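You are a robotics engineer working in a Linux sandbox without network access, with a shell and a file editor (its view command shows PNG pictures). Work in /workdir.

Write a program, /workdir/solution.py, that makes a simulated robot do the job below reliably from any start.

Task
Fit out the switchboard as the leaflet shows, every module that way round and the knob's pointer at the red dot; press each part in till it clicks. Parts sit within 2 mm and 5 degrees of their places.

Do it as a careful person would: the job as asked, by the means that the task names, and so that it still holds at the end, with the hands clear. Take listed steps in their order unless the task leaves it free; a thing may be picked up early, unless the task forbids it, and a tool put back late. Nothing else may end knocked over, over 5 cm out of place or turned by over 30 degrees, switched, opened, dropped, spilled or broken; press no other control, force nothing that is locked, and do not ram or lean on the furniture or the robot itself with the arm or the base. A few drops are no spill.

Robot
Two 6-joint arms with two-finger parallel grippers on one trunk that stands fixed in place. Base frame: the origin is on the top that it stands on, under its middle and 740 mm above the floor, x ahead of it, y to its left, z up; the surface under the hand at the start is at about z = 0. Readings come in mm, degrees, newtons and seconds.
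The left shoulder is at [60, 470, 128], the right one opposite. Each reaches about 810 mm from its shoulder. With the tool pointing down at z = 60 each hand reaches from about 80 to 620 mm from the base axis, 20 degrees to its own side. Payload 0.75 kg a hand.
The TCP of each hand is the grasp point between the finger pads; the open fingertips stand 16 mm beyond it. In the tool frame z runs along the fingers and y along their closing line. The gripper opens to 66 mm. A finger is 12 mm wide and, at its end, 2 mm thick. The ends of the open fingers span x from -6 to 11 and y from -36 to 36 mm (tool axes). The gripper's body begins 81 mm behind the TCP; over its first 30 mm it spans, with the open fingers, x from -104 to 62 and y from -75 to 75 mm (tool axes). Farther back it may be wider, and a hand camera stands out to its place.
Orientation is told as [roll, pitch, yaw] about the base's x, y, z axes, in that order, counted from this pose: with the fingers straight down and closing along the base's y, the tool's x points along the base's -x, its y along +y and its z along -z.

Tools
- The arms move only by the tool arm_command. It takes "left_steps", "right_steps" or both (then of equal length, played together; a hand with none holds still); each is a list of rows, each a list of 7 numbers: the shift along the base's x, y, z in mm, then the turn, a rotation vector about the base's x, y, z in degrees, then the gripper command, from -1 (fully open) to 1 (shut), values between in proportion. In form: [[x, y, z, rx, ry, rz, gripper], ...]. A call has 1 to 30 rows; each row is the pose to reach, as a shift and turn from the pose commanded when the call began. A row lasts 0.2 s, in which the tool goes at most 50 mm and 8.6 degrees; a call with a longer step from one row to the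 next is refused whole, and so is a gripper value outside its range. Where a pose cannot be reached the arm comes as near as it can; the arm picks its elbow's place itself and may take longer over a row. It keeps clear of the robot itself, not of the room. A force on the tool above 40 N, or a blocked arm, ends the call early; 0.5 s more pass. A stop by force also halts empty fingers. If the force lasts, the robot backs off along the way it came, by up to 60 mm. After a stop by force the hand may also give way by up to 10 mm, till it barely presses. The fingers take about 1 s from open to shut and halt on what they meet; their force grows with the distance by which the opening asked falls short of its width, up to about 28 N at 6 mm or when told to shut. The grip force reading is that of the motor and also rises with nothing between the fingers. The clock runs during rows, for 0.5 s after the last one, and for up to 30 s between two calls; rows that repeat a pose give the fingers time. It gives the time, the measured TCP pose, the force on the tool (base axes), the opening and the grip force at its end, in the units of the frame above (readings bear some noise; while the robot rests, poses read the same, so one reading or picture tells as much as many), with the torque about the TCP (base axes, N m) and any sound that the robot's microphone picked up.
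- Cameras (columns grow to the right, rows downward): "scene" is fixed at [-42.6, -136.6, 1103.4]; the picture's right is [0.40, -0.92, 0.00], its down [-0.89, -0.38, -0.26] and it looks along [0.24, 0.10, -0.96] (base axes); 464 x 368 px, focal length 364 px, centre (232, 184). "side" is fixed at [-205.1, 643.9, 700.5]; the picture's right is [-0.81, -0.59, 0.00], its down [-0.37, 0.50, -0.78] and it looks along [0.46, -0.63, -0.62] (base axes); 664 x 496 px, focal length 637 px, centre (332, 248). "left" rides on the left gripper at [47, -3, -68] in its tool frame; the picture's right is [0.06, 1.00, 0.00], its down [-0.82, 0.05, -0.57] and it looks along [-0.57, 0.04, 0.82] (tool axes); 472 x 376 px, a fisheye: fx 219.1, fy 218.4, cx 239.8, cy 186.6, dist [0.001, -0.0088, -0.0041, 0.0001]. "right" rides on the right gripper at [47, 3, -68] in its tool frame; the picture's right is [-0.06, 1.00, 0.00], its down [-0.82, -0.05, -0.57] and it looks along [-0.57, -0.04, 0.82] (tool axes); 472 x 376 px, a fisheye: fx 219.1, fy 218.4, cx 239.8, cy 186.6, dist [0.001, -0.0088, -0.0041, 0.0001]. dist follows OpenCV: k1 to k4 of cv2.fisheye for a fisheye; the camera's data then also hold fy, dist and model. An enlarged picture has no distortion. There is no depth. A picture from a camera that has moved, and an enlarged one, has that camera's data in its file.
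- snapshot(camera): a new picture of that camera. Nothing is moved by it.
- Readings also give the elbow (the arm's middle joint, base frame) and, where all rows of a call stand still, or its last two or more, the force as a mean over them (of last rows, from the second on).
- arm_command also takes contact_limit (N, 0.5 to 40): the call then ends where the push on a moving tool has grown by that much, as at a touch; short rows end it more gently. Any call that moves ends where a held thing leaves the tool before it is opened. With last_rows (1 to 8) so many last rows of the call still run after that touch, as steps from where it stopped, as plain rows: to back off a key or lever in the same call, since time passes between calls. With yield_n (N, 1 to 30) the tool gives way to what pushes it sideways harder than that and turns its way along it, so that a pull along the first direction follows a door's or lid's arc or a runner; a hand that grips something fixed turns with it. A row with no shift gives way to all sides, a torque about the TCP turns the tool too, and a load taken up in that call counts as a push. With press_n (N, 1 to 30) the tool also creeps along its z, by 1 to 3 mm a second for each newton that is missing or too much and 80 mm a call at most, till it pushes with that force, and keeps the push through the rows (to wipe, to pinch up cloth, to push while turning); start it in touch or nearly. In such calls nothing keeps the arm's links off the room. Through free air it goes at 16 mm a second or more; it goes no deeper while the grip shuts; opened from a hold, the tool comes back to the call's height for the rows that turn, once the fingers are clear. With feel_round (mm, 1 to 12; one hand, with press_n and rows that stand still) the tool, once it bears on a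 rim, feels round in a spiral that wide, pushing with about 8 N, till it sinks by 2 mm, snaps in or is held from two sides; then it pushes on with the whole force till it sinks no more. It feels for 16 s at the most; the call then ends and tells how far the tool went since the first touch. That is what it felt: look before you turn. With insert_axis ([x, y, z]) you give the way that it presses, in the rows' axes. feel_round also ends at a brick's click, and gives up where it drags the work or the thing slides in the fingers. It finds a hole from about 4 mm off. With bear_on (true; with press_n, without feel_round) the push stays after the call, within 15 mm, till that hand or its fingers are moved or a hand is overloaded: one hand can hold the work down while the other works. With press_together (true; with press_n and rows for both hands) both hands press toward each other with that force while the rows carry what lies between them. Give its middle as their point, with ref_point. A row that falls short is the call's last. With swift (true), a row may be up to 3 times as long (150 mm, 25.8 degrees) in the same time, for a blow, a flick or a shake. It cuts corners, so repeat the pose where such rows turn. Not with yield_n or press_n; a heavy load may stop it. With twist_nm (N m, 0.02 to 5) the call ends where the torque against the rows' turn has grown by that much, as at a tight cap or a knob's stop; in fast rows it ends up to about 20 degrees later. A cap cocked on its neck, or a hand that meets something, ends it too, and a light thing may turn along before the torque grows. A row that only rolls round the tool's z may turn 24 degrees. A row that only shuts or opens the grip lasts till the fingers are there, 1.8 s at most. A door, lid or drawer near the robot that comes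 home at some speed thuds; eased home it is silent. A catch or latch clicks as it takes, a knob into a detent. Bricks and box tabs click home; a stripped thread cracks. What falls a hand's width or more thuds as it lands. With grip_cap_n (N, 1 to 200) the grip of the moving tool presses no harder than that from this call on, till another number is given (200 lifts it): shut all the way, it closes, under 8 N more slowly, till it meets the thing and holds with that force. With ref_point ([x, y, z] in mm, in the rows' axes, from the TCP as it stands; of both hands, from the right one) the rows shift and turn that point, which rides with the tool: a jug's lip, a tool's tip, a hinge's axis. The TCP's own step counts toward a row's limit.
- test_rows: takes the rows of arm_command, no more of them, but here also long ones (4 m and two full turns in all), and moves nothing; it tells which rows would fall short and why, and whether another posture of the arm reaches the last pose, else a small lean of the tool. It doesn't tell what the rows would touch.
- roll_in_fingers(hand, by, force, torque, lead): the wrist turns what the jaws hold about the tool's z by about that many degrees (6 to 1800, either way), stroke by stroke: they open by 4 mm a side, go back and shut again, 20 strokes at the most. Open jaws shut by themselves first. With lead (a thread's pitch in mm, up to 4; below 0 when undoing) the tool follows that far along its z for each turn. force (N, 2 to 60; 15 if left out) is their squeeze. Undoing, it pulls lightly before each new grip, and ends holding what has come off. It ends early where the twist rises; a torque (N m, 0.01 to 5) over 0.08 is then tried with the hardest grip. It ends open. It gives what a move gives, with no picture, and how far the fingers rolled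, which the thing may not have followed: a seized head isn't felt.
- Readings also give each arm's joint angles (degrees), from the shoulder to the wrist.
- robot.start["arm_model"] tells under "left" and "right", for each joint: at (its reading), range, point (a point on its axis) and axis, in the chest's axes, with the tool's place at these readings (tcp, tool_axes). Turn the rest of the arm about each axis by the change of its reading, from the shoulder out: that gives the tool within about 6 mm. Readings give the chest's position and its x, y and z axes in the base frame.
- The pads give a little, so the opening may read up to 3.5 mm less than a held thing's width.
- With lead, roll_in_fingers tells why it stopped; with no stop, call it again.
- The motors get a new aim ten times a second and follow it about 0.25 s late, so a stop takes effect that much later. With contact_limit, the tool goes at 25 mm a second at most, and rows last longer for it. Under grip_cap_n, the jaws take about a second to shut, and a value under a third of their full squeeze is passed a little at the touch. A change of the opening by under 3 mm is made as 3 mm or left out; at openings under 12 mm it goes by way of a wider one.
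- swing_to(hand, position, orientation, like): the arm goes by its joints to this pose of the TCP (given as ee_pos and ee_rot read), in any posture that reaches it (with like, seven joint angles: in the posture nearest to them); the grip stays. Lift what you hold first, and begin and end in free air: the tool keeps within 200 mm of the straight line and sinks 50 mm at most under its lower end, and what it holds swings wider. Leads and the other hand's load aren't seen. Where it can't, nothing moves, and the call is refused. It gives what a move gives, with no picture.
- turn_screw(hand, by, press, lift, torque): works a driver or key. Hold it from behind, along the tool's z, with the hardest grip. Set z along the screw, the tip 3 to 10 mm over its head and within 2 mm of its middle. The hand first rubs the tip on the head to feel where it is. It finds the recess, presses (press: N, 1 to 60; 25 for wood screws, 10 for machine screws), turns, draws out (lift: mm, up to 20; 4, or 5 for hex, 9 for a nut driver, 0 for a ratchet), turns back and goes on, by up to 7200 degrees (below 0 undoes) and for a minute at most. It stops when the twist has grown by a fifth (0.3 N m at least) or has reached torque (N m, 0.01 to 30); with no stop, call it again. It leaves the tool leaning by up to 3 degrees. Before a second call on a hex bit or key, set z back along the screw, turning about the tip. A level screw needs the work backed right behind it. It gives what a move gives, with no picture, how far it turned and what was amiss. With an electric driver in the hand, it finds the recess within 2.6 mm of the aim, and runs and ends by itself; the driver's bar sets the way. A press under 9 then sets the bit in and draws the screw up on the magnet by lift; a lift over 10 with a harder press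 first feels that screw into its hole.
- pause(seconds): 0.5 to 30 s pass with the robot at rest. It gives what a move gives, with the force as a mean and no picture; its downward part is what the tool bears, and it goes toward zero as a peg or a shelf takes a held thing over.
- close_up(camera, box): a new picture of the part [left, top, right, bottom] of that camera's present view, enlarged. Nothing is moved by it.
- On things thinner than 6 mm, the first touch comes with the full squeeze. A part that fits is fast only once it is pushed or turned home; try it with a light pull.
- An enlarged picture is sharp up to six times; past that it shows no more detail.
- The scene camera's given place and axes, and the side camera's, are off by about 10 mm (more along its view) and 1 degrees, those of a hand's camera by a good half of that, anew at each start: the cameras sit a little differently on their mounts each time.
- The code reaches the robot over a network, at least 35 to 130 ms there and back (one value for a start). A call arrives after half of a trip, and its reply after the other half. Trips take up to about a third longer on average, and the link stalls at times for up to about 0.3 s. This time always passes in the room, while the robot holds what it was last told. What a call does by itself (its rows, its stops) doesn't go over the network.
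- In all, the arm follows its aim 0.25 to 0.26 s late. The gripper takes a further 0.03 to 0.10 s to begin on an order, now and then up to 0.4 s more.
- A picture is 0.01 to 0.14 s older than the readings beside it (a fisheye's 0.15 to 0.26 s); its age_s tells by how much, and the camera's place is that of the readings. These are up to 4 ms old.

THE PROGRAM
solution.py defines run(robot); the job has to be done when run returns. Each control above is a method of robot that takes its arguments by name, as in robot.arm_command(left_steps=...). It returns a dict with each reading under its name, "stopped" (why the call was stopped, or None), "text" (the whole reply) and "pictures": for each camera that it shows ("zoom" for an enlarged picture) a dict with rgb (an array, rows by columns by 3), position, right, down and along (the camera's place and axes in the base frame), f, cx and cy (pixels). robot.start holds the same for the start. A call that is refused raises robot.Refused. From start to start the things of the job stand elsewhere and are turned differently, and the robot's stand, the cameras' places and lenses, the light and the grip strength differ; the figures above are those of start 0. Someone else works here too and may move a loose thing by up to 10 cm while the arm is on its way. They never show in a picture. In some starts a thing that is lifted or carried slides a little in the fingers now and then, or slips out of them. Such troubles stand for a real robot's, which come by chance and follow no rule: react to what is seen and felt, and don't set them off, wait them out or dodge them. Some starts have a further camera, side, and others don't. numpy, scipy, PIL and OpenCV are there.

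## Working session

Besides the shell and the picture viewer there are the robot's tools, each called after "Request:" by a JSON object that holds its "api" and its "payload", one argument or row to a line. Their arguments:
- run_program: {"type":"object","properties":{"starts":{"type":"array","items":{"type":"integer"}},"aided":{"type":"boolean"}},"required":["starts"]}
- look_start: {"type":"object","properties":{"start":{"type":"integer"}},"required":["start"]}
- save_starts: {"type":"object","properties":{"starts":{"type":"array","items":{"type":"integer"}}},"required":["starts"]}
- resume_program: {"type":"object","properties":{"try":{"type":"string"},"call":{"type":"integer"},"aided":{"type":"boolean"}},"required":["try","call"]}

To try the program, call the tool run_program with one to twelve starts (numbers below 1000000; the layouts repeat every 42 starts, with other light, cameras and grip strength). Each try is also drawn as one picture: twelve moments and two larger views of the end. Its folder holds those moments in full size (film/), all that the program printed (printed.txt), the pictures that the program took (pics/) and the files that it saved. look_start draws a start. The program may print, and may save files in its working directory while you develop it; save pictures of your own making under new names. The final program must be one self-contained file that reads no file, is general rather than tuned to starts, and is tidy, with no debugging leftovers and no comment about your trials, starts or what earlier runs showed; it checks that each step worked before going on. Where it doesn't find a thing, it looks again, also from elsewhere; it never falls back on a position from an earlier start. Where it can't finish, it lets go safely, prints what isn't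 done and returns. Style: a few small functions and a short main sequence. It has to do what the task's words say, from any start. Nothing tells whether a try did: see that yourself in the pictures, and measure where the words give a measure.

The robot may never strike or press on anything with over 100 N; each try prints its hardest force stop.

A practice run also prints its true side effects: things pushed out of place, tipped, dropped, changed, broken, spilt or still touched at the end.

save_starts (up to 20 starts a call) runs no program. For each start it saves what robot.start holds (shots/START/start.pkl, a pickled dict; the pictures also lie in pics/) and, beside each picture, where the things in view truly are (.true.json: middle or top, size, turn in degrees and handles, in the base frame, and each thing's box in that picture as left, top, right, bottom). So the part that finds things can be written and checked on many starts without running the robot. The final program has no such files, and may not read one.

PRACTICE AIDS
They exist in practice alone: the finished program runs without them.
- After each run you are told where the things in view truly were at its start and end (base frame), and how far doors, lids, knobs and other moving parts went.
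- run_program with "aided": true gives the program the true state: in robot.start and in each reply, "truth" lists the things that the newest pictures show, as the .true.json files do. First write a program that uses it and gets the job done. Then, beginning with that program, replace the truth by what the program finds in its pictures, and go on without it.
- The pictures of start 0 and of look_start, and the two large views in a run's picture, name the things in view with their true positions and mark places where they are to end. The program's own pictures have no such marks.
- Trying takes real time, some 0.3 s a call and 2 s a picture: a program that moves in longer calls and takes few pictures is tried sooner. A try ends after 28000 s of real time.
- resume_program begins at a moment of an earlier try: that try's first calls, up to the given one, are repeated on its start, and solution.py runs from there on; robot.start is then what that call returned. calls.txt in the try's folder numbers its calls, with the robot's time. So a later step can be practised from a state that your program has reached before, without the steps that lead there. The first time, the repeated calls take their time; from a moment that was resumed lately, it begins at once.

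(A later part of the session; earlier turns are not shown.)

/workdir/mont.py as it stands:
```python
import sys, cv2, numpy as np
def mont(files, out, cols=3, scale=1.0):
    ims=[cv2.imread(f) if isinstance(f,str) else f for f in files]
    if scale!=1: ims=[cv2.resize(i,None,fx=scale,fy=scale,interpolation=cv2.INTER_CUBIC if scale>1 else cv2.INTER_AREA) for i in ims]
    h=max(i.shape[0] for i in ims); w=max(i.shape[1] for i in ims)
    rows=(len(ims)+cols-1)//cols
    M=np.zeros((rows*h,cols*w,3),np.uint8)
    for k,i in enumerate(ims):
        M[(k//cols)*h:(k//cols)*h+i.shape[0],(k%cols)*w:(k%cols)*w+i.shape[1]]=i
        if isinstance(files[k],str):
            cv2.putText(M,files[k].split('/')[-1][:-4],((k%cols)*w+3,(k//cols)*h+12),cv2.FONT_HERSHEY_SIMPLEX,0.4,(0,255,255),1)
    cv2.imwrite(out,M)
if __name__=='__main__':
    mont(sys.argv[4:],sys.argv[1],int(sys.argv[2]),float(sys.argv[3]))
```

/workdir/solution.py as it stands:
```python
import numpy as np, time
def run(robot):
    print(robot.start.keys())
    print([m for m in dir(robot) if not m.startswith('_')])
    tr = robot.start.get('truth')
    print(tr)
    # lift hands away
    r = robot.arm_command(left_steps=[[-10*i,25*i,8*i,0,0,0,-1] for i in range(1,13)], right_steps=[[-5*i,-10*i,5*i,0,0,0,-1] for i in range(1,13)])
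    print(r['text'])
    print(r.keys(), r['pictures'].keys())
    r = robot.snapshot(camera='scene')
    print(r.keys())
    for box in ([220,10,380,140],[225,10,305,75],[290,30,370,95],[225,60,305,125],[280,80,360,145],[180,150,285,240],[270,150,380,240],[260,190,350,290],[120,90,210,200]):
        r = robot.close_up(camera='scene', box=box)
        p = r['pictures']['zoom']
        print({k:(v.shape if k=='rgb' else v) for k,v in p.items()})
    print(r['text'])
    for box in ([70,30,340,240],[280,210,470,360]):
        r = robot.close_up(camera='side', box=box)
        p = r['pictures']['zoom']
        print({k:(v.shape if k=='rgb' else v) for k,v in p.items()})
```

View /workdir/v/sc0.png

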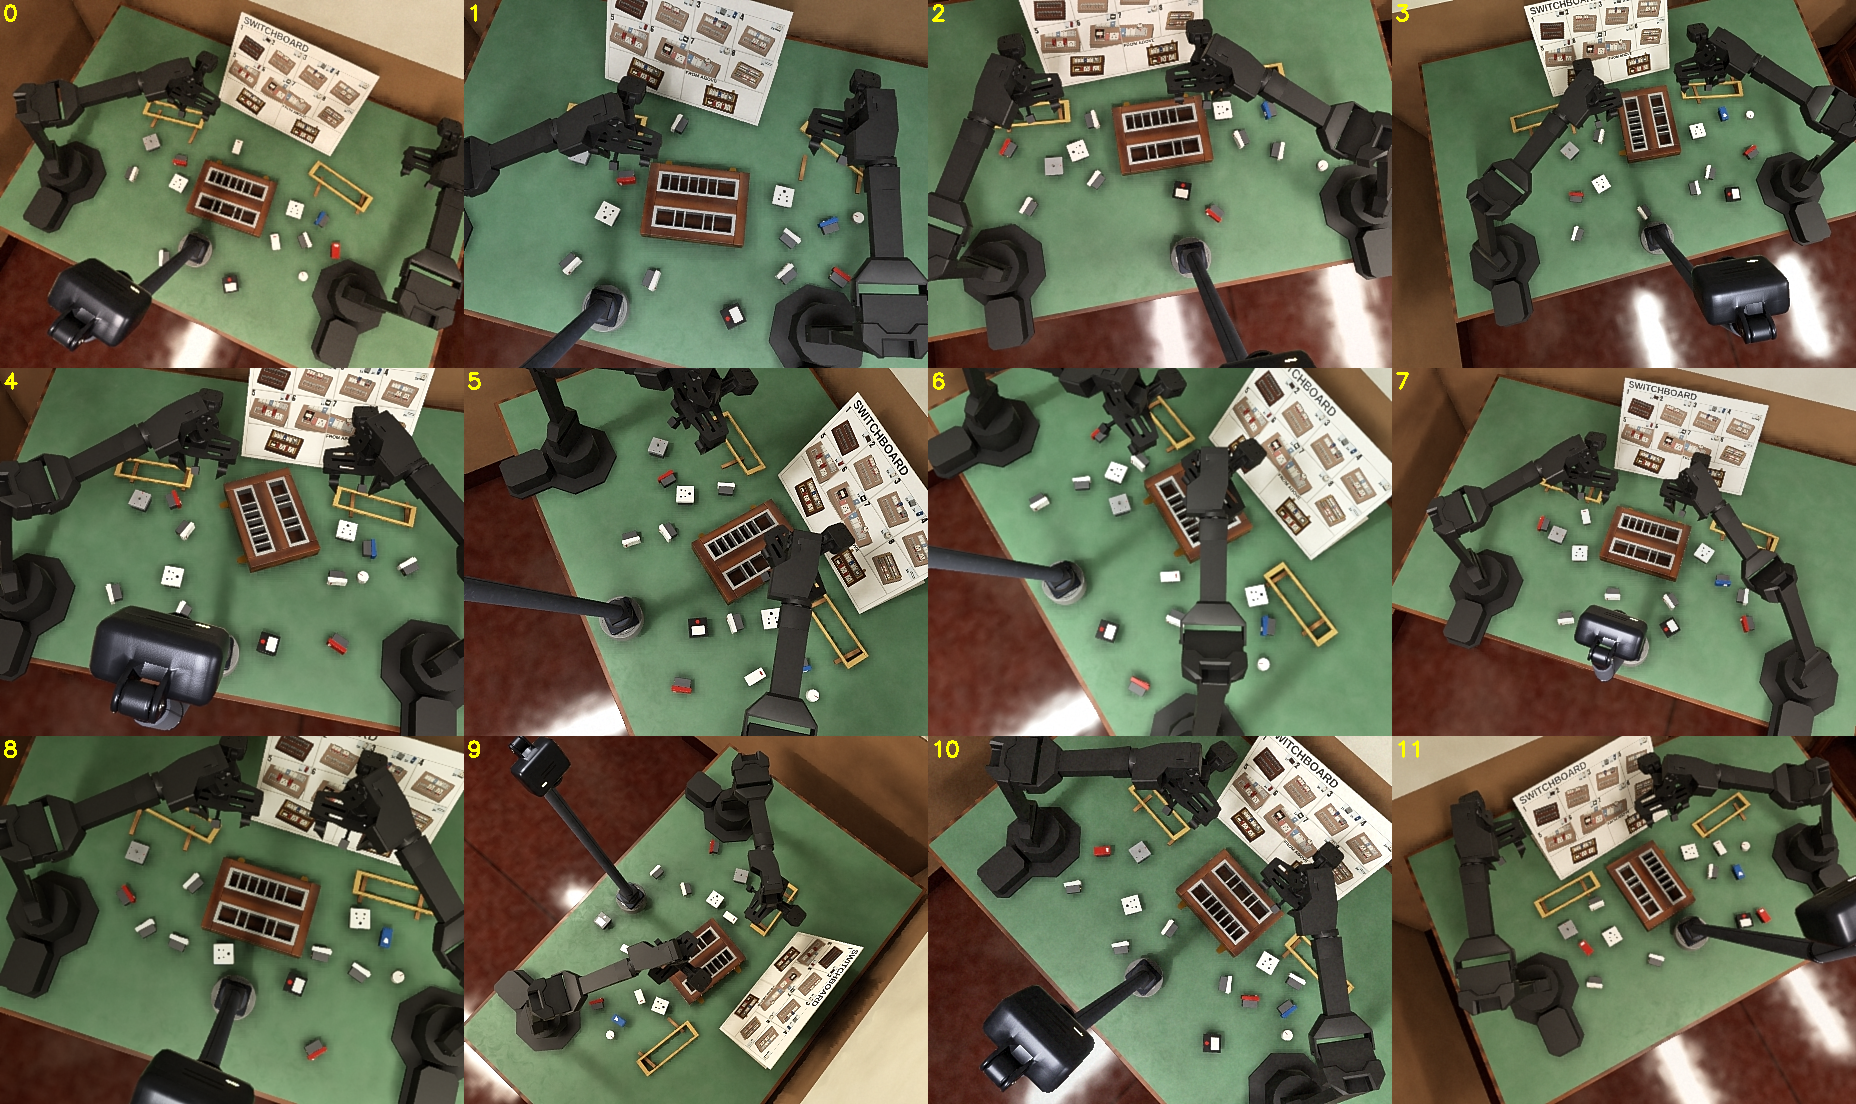

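View /workdir/v/sc1.png

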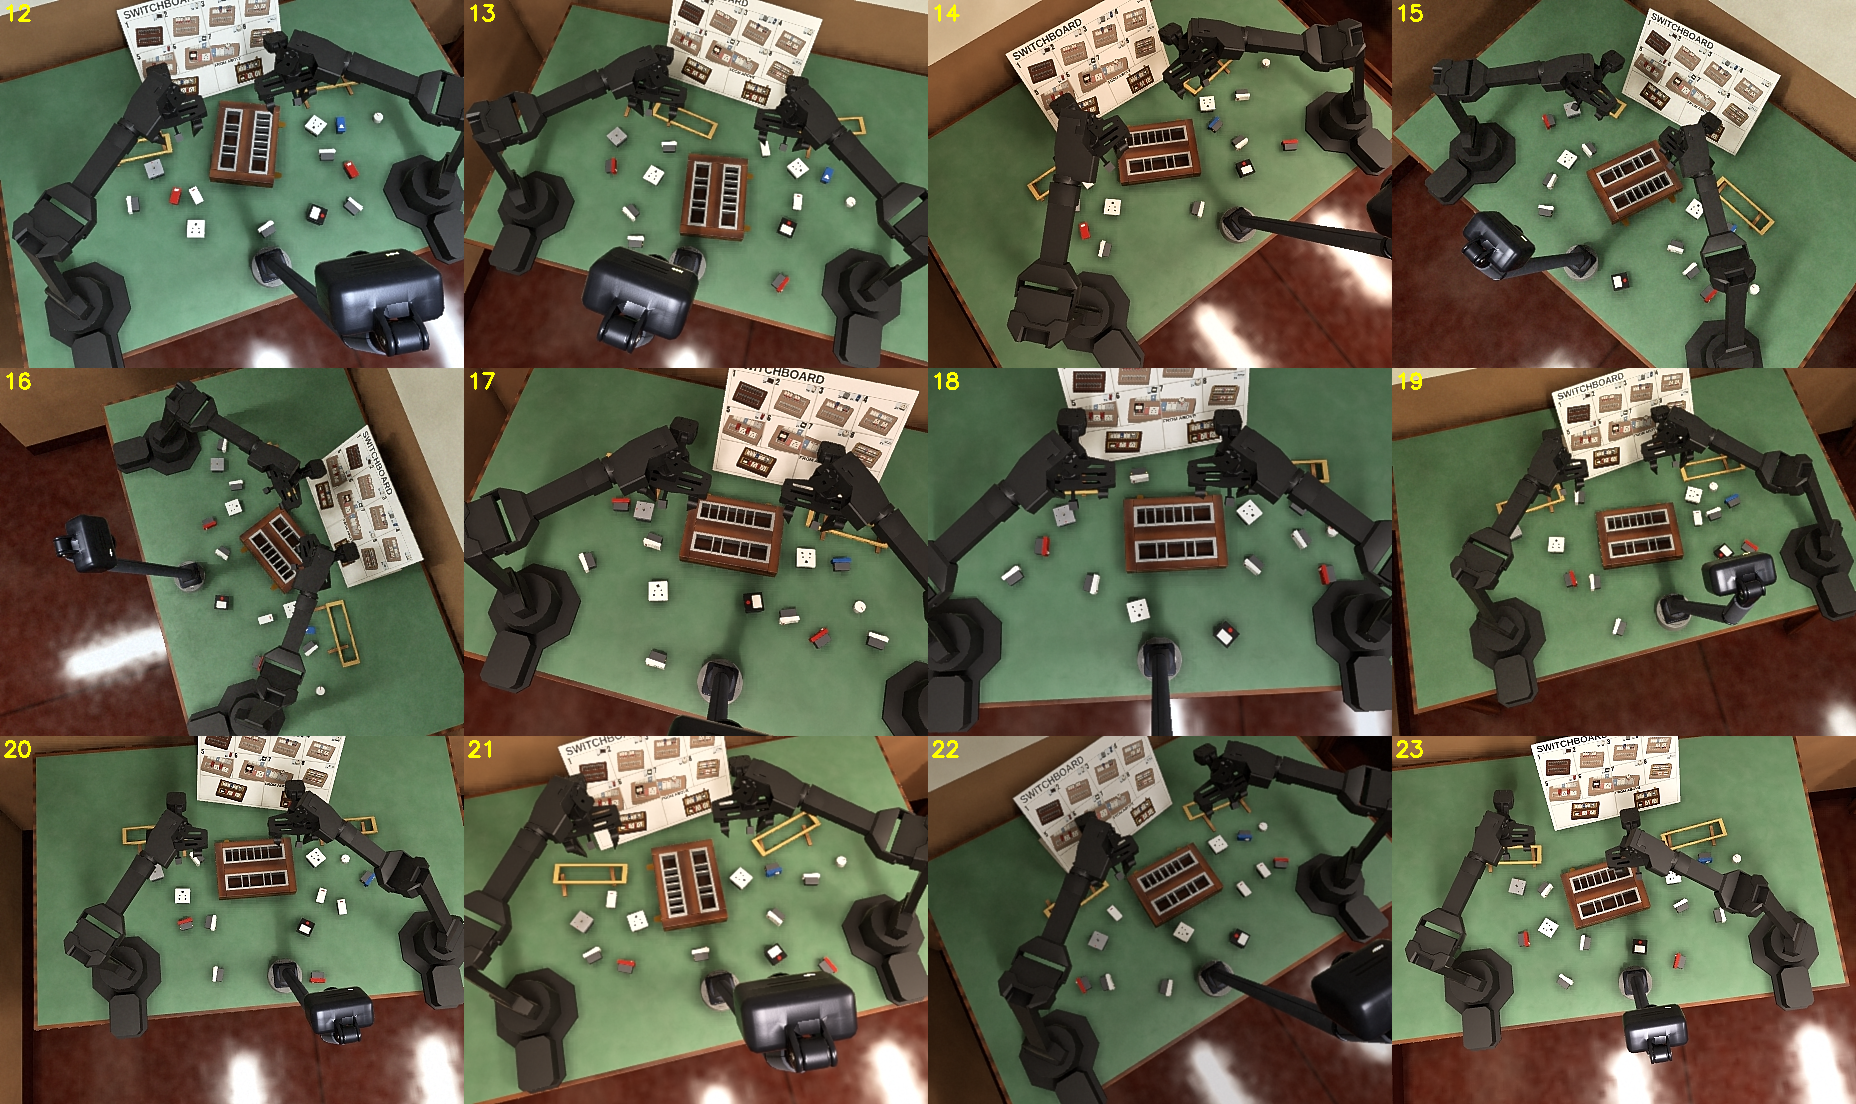

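View /workdir/v/sc2.png

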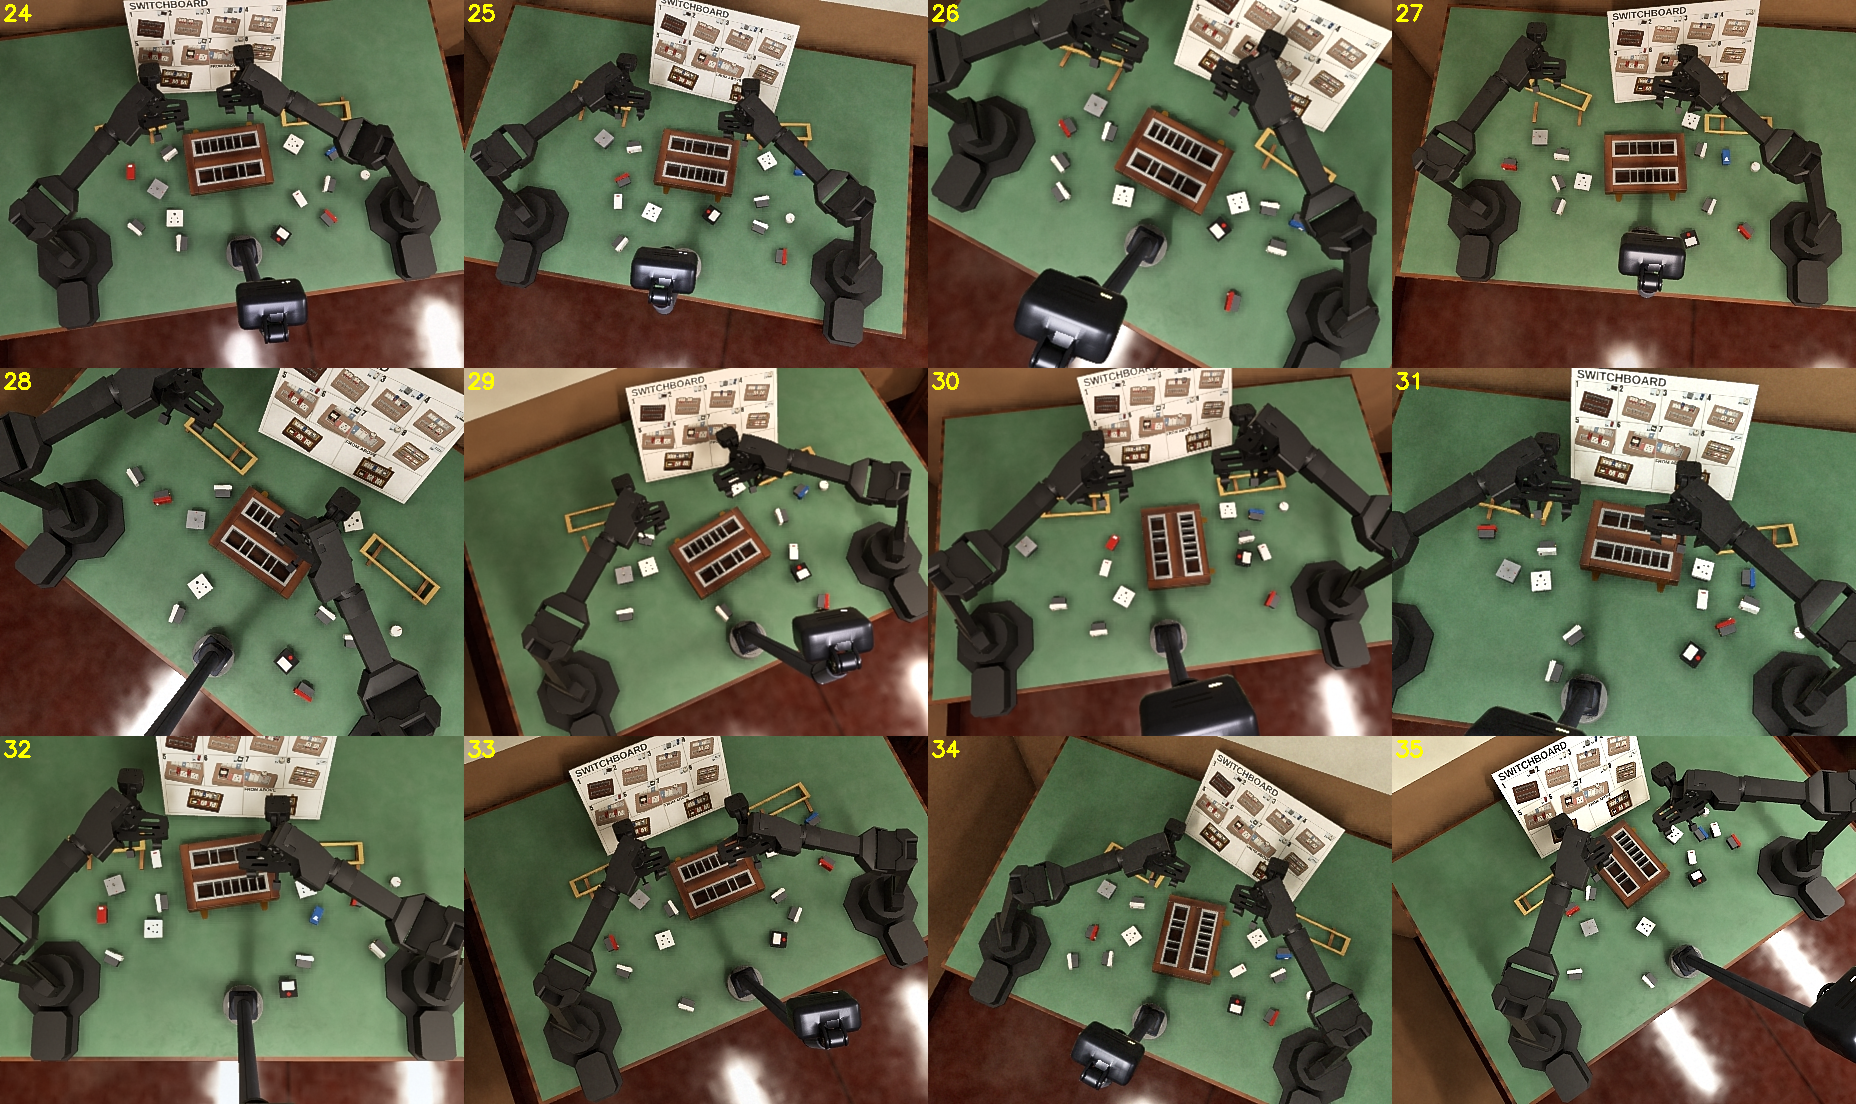

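```bash
cd /workdir
cat > devlib.py <<'EOF'
import numpy as np, time, pickle
from scipy.spatial.transform import Rotation as Rot
np.set_printoptions(precision=2, suppress=True, linewidth=160)
R0 = np.diag([-1., 1., -1.])
def rpy(r): return Rot.from_euler('xyz', r, degrees=True).as_matrix() @ R0
def rotvec(R): return Rot.from_matrix(R).as_rotvec(degrees=True)
def rot(v): return Rot.from_rotvec(v, degrees=True).as_matrix()
LOG=[]
class Arm:
    def __init__(s, robot, side):
        s.robot, s.side = robot, side
        s.read(robot.start); s.cp, s.cR = s.p.copy(), s.R.copy(); s.g = -1
    def read(s, r):
        s.r=r
        s.p = np.array(r[s.side+'_ee_pos']); s.R = rpy(r[s.side+'_ee_rot']); s.q=np.array(r[s.side+'_joint angles'])
        s.f=np.array(r[s.side+'_force']); s.gap=r[s.side+'_finger_gap']
    def rows(s, dp, dr, step=40, turn=8, hold=1):
        n = max(1, int(np.ceil(max(np.linalg.norm(dp)/step, np.linalg.norm(dr)/turn))))
        return [list(dp*k/n)+list(dr*k/n)+[s.g] for k in list(range(1,n+1))+[n]*hold]
    def cmd(s, p=None, R=None, g=None, step=40, hold=1, **kw):
        if g is not None: s.g=g
        p = s.cp if p is None else np.array(p,float); R = s.cR if R is None else R
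        dp, dr = p-s.cp, rotvec(R@s.cR.T)
        n = max(np.linalg.norm(dp)/step, np.linalg.norm(dr)/8)
        if n>28:
            s.cmd(s.cp+dp/2, rot(dr/2)@s.cR, step=step, hold=0, **kw); return s.cmd(p,R,step=step,hold=hold,**kw)
        r = s.robot.arm_command(**{s.side+'_steps': s.rows(dp,dr,step,hold=hold)}, **kw)
        s.cp, s.cR = p, R
        s.read(r)
        if r['stopped']: print('STOP', r['stopped'])
        return r
    def show(s, tag=''):
        print(tag, s.side, 't',s.r['time'],'cmd', s.cp, 'err', s.p-s.cp, rotvec(s.R@s.cR.T), 'q', s.q, 'f', s.f, 'gap', s.gap)
    def snap(s, box=None, tag=''):
        r = s.robot.snapshot(camera=s.side) if box is None else s.robot.close_up(camera=s.side, box=box)
        p = r['pictures'][s.side if box is None else 'zoom']
        LOG.append(dict(tag=tag, side=s.side, pic=p, p=s.p, R=s.R, q=s.q, gap=s.gap, box=box, truth=r.get('truth'), cp=s.cp, cR=s.cR))
        return p
def save(name='log.pkl'): pickle.dump(LOG, open(name,'wb'))
EOF
cat > exp1.py <<'EOF'
def run(robot):
    t0=time.time()
    L, Rr = Arm(robot,'left'), Arm(robot,'right')
    L.cmd([201,-34,130], rpy([0,0,-60])); L.show(); print(time.time()-t0)
    p=L.snap(); print(time.time()-t0)
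    for box in ([120,90,360,282],[0,0,236,188],[200,150,280,214],[60,40,420,330]):
        p=L.snap(box); print({k:v for k,v in p.items() if k!='rgb'}); print(time.time()-t0)
    L.cmd(g=1,hold=6); L.show()
    L.snap(); L.snap([180,110,300,206])
    L.cmd(g=-0.36,hold=6); L.show()
    L.snap([140,90,340,250])
    L.cmd(g=-1,hold=6); L.show()
    robot.close_up(camera='side', box=[250,60,560,300])
    L.cmd([201,100,200], rpy([0,0,0])); L.show()
    L.cmd([201,100,200], rpy([0,0,35])); L.show()
    robot.snapshot(camera='side')
    L.cmd([201,100,200], rpy([0,0,-55])); L.show()
    robot.snapshot(camera='side')
    L.cmd([165,138,70], rpy([0,0,0])); L.show()
    L.snap(); L.snap([140,90,340,250])
    L.cmd([239,169,70], rpy([0,0,12])); L.show()
    L.snap(); L.snap([140,90,340,250])
    L.cmd([253,279,80], rpy([0,0,0])); L.show()
    L.snap(); L.snap([140,90,340,250])
    print(time.time()-t0)
    save()
EOF
cat devlib.py exp1.py > solution.py
```

```text
(no output)
```

Request:
{"api": "run_program", "payload": {
  "starts": [0],
  "aided": true
}}

```text
start 0: the program ran to its end; ended at 23 s after 27 calls; force stops 0; side effects: none; picture: runs/006_start0/film.png
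truly, at the start (base frame, mm): switch box middle [201.0, -34.0, 20.0], turned -85.0 degrees; light switch module middle [118.0, -209.0, 15.0], turned -59.0 degrees; light switch module middle [351.0, 18.0, 15.0], turned -84.0 degrees; light switch module middle [134.0, 293.0, 10.0], turned 96.0 degrees; bell push module middle [242.0, -316.0, 10.0], turned -103.0 degrees; light switch module middle [-60.0, 76.0, 10.0], turned -67.0 degrees; light switch module middle [158.0, -288.0, 10.0], turned 132.0 degrees; fan regulator module middle [253.0, 279.0, 20.0], turned 45.0 degrees; fuse module middle [-49.0, -135.0, 15.0], turned -58.0 degrees; power switch module middle [239.0, 169.0, 10.0], turned 12.0 degrees; socket module middle [235.0, -227.0, 15.0], turned -85.0 degrees; power switch module middle [168.0, -383.0, 15.0], turned -72.0 degrees; socket module middle [165.0, 138.0, 15.0], turned -94.0 degrees; regulator knob middle [60.0, -323.0, 9.0], turned -46.0 degrees; cover frame middle [380.0, 260.0, 9.0], turned -81.0 degrees; cover frame middle [367.0, -331.0, 12.0], turned -104.0 degrees
truly, at the end (base frame, mm): switch box middle [201.0, -34.0, 20.0], turned -85.0 degrees; light switch module middle [118.0, -209.0, 15.0], turned -59.0 degrees; light switch module middle [351.0, 18.0, 15.0], turned -84.0 degrees; light switch module middle [134.0, 293.0, 10.0], turned 96.0 degrees; bell push module middle [242.0, -316.0, 10.0], turned -103.0 degrees; light switch module middle [-60.0, 76.0, 10.0], turned -67.0 degrees; light switch module middle [158.0, -288.0, 10.0], turned 132.0 degrees; fan regulator module middle [253.0, 279.0, 20.0], turned 45.0 degrees; fuse module middle [-49.0, -135.0, 15.0], turned -58.0 degrees; power switch module middle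 [239.0, 169.0, 10.0], turned 12.0 degrees; socket module middle [235.0, -227.0, 15.0], turned -85.0 degrees; power switch module middle [168.0, -383.0, 15.0], turned -72.0 degrees; socket module middle [165.0, 138.0, 15.0], turned -94.0 degrees; regulator knob middle [60.0, -323.0, 9.0], turned -46.0 degrees; cover frame middle [380.0, 260.0, 9.0], turned -81.0 degrees; cover frame middle [367.0, -331.0, 12.0], turned -104.0 degrees
 left t 2.4 cmd [201. -34. 130.] err [ 1.3  4.  -1.6] [-0.04  0.67  0.5 ] q [73.9 34.9  0.  57.3  0.7 87.9 14.2] f [-4.1 15.4 -4.3] gap 66.0
1.829848289489746
2.471311569213867
{'position': array([177.5,   9.9, 197.4]), 'right': array([ 0.83,  0.56, -0.01]), 'down': array([ 0.46, -0.68,  0.57]), 'along': array([ 0.31, -0.48, -0.82]), 'f': 356.2, 'cx': 235.4, 'cy': 237.2, 'age_s': 0.206}
2.899245023727417
{'position': array([177.5,   9.9, 197.4]), 'right': array([ 0.83,  0.56, -0.01]), 'down': array([ 0.46, -0.68,  0.57]), 'along': array([ 0.31, -0.48, -0.82]), 'f': 218.9, 'cx': 469.2, 'cy': 469.2, 'age_s': 0.189}
3.276181936264038
{'position': array([177.5,   9.9, 197.4]), 'right': array([ 0.83,  0.56, -0.01]), 'down': array([ 0.46, -0.68,  0.57]), 'along': array([ 0.31, -0.48, -0.82]), 'f': 1265.8, 'cx': 234.7, 'cy': 263.3, 'age_s': 0.216}
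3.6652305126190186
{'position': array([177.5,   9.9, 197.4]), 'right': array([ 0.83,  0.56, -0.01]), 'down': array([ 0.46, -0.68,  0.57]), 'along': array([ 0.31, -0.48, -0.82]), 'f': 163.1, 'cx': 235.3, 'cy': 239.4, 'age_s': 0.199}
4.071391820907593
 left t 5.4 cmd [201. -34. 130.] err [ 1.5  3.3 -1.5] [-0.13  0.62  0.2 ] q [73.9 35.   0.  57.1  0.6 87.9 14. ] f [-2.2 10.  -2.1] gap 0.0
 left t 8.0 cmd [201. -34. 130.] err [ 1.5  3.1 -1.6] [-0.13  0.62  0.2 ] q [73.9 35.1  0.  57.1  0.6 87.9 14. ] f [-2.4  6.7 -0.9] gap 45.1
 left t 10.4 cmd [201. -34. 130.] err [ 1.4  2.8 -1.5] [-0.08  0.53  0.2 ] q [73.9 35.1  0.  57.   0.6 88.  14. ] f [-3.4 10.4 -2. ] gap 66.0
 left t 12.8 cmd [201. 100. 200.] err [-1.7 -4.4 -6. ] [ 0.6 -0.  -0.4] q [69.7  8.3  0.  85.9 -0.2 86.3 69.3] f [  3.4 -11.1   2.4] gap 66.0
 left t 14.6 cmd [201. 100. 200.] err [-0.2 -1.1 -5.5] [ 1.47 -0.19 -0.29] q [ 69.6   8.3   0.   86.   -0.7  87.  104.3] f [ 1.4 -2.9 -2.3] gap 66.0
 left t 17.8 cmd [201. 100. 200.] err [ 0.1 -1.2 -5.9] [0.64 0.82 0.5 ] q [68.9  8.1  0.  86.3  0.6 86.5 14.3] f [ 1.8 -4.1 -1. ] gap 66.0
 left t 20.0 cmd [165. 138.  70.] err [-0.3  1.3  0.1] [ 0.5 -0.4  0. ] q [ 72.7   5.6   0.  114.5  -0.5  60.2  72.9] f [ 3.2 -6.6  0.5] gap 66.0
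 left t 21.5 cmd [239. 169.  70.] err [-2.6  2.4 -0.3] [ 0.67 -0.27 -0.1 ] q [ 59.7   5.7   0.  114.6  -0.6  60.2  71.8] f [-1.3  0.6 -0.5] gap 66.0
 left t 22.9 cmd [253. 279.  80.] err [0.6 1.6 2.6] [-0.1 -0.1  0.1] q [ 44.4  -9.1   0.  129.5   0.   59.5  44.3] f [ 4.9 -6.5 -1.7] gap 66.0
24.330480813980103
```

```bash
cd /workdir; P=runs/006_start0/pics; ls runs/006_start0 $P | grep -v json | tr '\n' ' '; F=($(ls $P/*.png | grep -v 000_)); python3 mont.py v/a.png 4 1 ${F[@]:0:8};  python3 mont.py v/b.png 3 1 ${F[@]:8:3}; python3 mont.py v/c.png 3 1.2 ${F[@]:11:6}
```

```text
runs/006_start0: calls.txt film film.png log.pkl pics printed.txt solution.py  runs/006_start0/pics: 000_left.png 000_right.png 000_scene.png 000_side.png 002_left.png 003_zoom.png 004_zoom.png 005_zoom.png 006_zoom.png 009_left.png 010_zoom.png 012_zoom.png 015_zoom.png 018_side.png 021_side.png 023_left.png 024_zoom.png 026_left.png 027_zoom.png 030_left.png 031_zoom.png 
```

View /workdir/v/a.png

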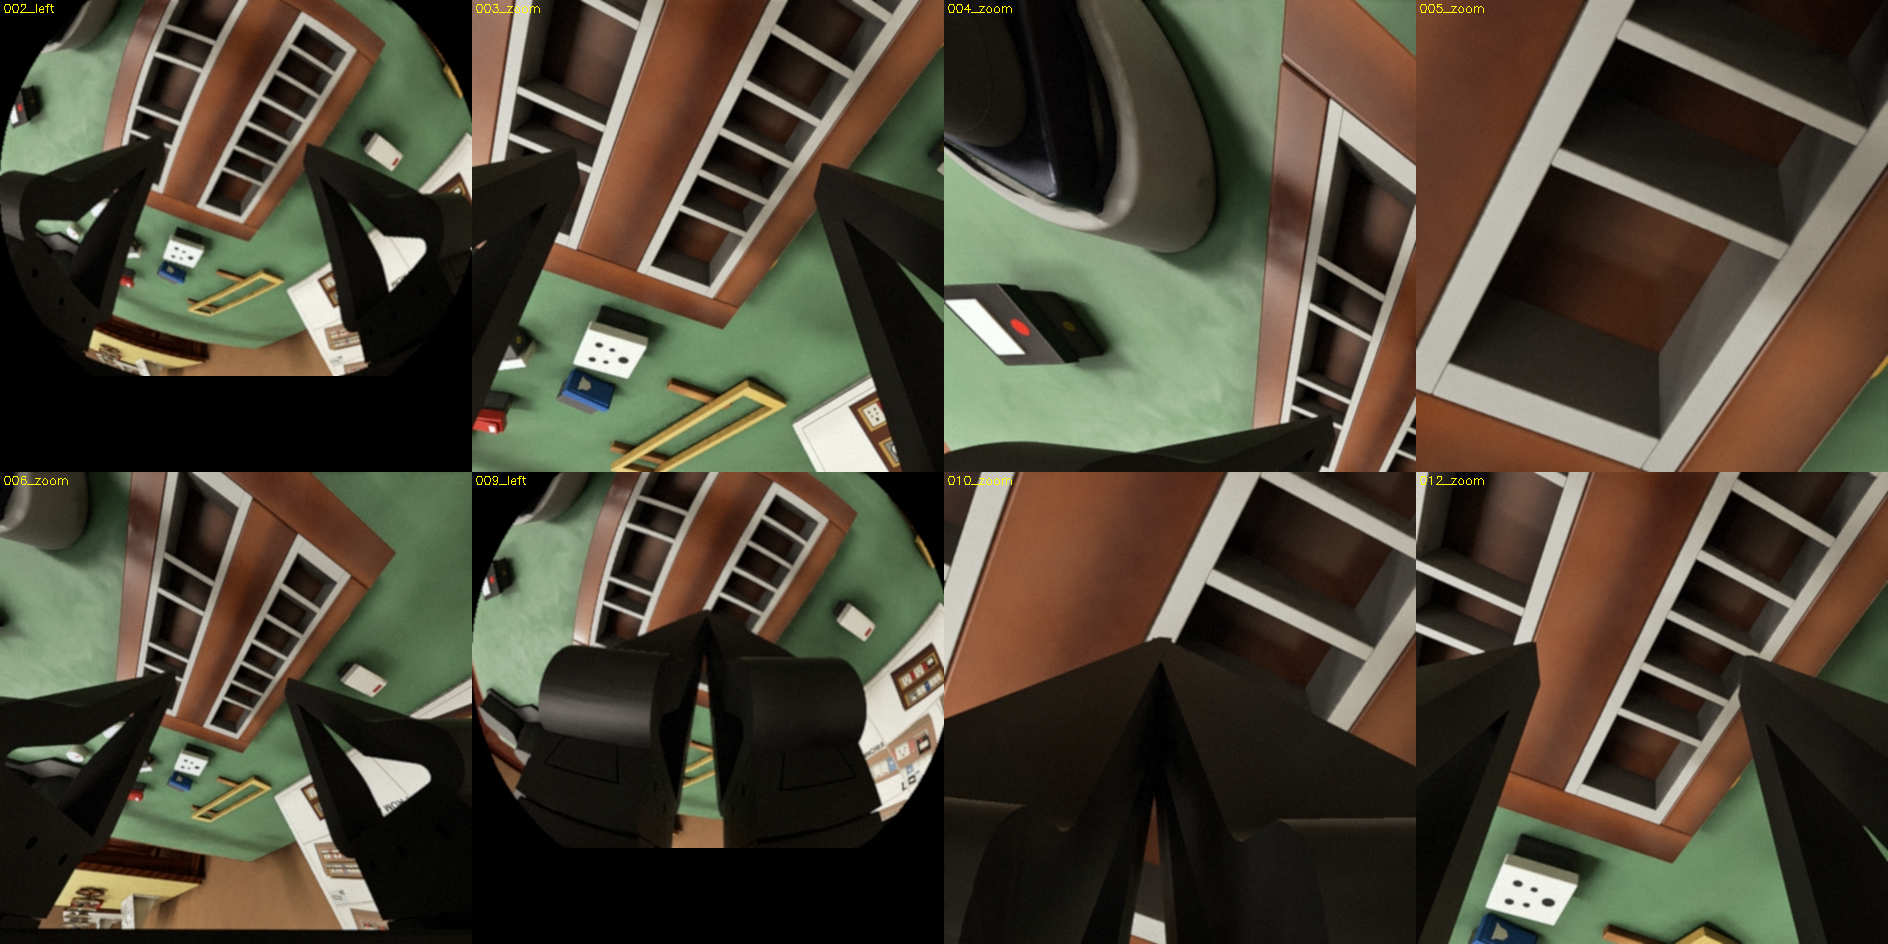

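View /workdir/v/b.png

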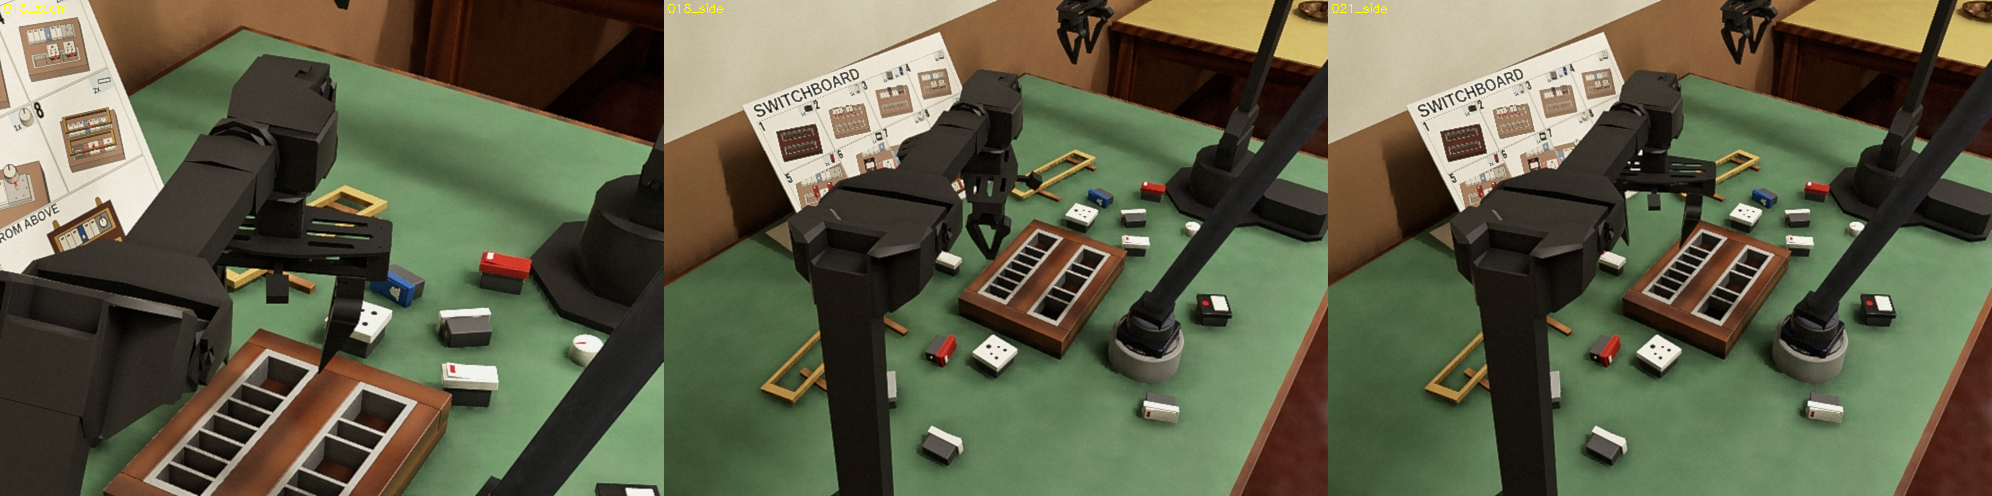

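View /workdir/v/c.png

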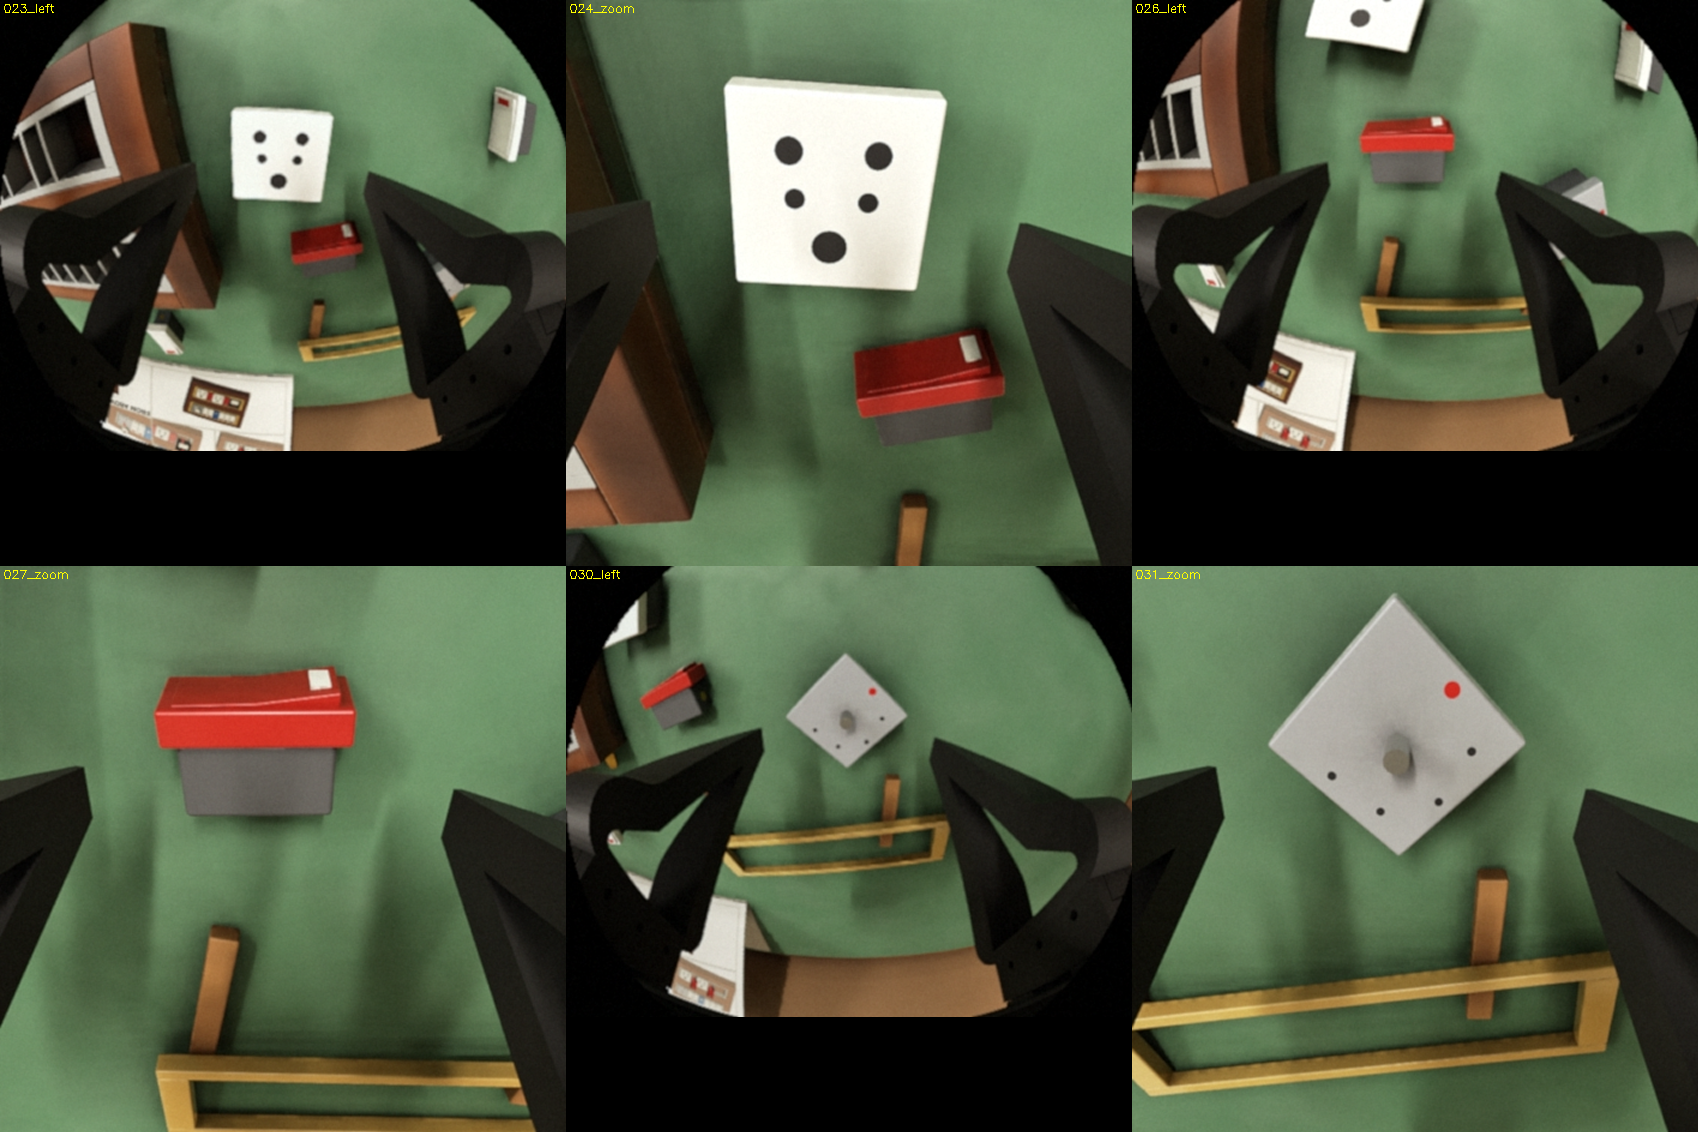

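```bash
cd /workdir; cat > rect.py <<'EOF'
import cv2, json, numpy as np
im=cv2.imread('runs/005_start0/pics/008_zoom.png')
# outer top corners (TL,TR,BR,BL) picked in the picture, box 240 x 180
c=json.load(open('runs/005_start0/pics/008_zoom.json'))
src=np.array([[194,60],[668,217],[549,566],[65,396]])/1.6
P=[]
for u,v in src:
    d=np.array(c['along'])+np.array(c['right'])*(u-c['cx'])/c['f']+np.array(c['down'])*(v-c['cy'])/c['f']
    P.append(np.array(c['position'])+d*(40-c['position'][2])/d[2])
P=np.array(P); print(P, [np.linalg.norm(P[i]-P[(i+1)%4]) for i in range(4)])
s=5
dst=(np.array([[-120,-90],[120,-90],[120,90],[-120,90]])+[140,120])*s
H=cv2.getPerspectiveTransform(src.astype('f4'),dst.astype('f4'))
o=cv2.warpPerspective(im,H,(280*s,230*s),flags=cv2.INTER_CUBIC)
for x in range(-130,140,10):
    cv2.line(o,((x+140)*s,0),((x+140)*s,12),(0,255,255)); cv2.putText(o,str(x),((x+140)*s-12,24),0,0.35,(0,255,255))
for y in range(-110,110,10):
    cv2.line(o,(0,(y+120)*s),(12,(y+120)*s),(0,255,255)); cv2.putText(o,str(-y),(14,(y+120)*s+4),0,0.35,(0,255,255))
cv2.imwrite('v/a.png',o)
g=o.min(2).astype(float)
def tr(p,off):
    b=p>110; i=np.nonzero(b[1:]!=b[:-1])[0]; return np.round((i+.5)/s-off,1)
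print(tr(g[(120-43)*s-20:(120-43)*s+20].mean(0),140)); print(tr(g[(120+43)*s-20:(120+43)*s+20].mean(0),140)); print(-tr(g[:,(140+68)*s-20:(140+68)*s+20].mean(1),120))
EOF
python3 rect.py
```

```text
[[ 263.99101382   84.68563041   40.        ]
 [ 280.8520321  -148.42990467   40.        ]
 [ 109.91402939 -158.59804608   40.        ]
 [  94.3307711    71.93716371   40.        ]] [np.float64(233.72451012970197), np.float64(171.24015846653924), np.float64(231.0612925028485), np.float64(170.138535798221)]
[-96.5 -89.3 -69.3 -66.7 -23.9 -21.1  -1.3   1.5  21.3  24.3  43.9  46.9
  89.1  96.3]
[-96.9 -89.5 -23.9 -20.9  21.7  24.7  44.5  47.5  89.9  97.3]
[ 69.9  64.5  24.7  19.1 -18.3 -23.9 -64.1 -69.7]
```

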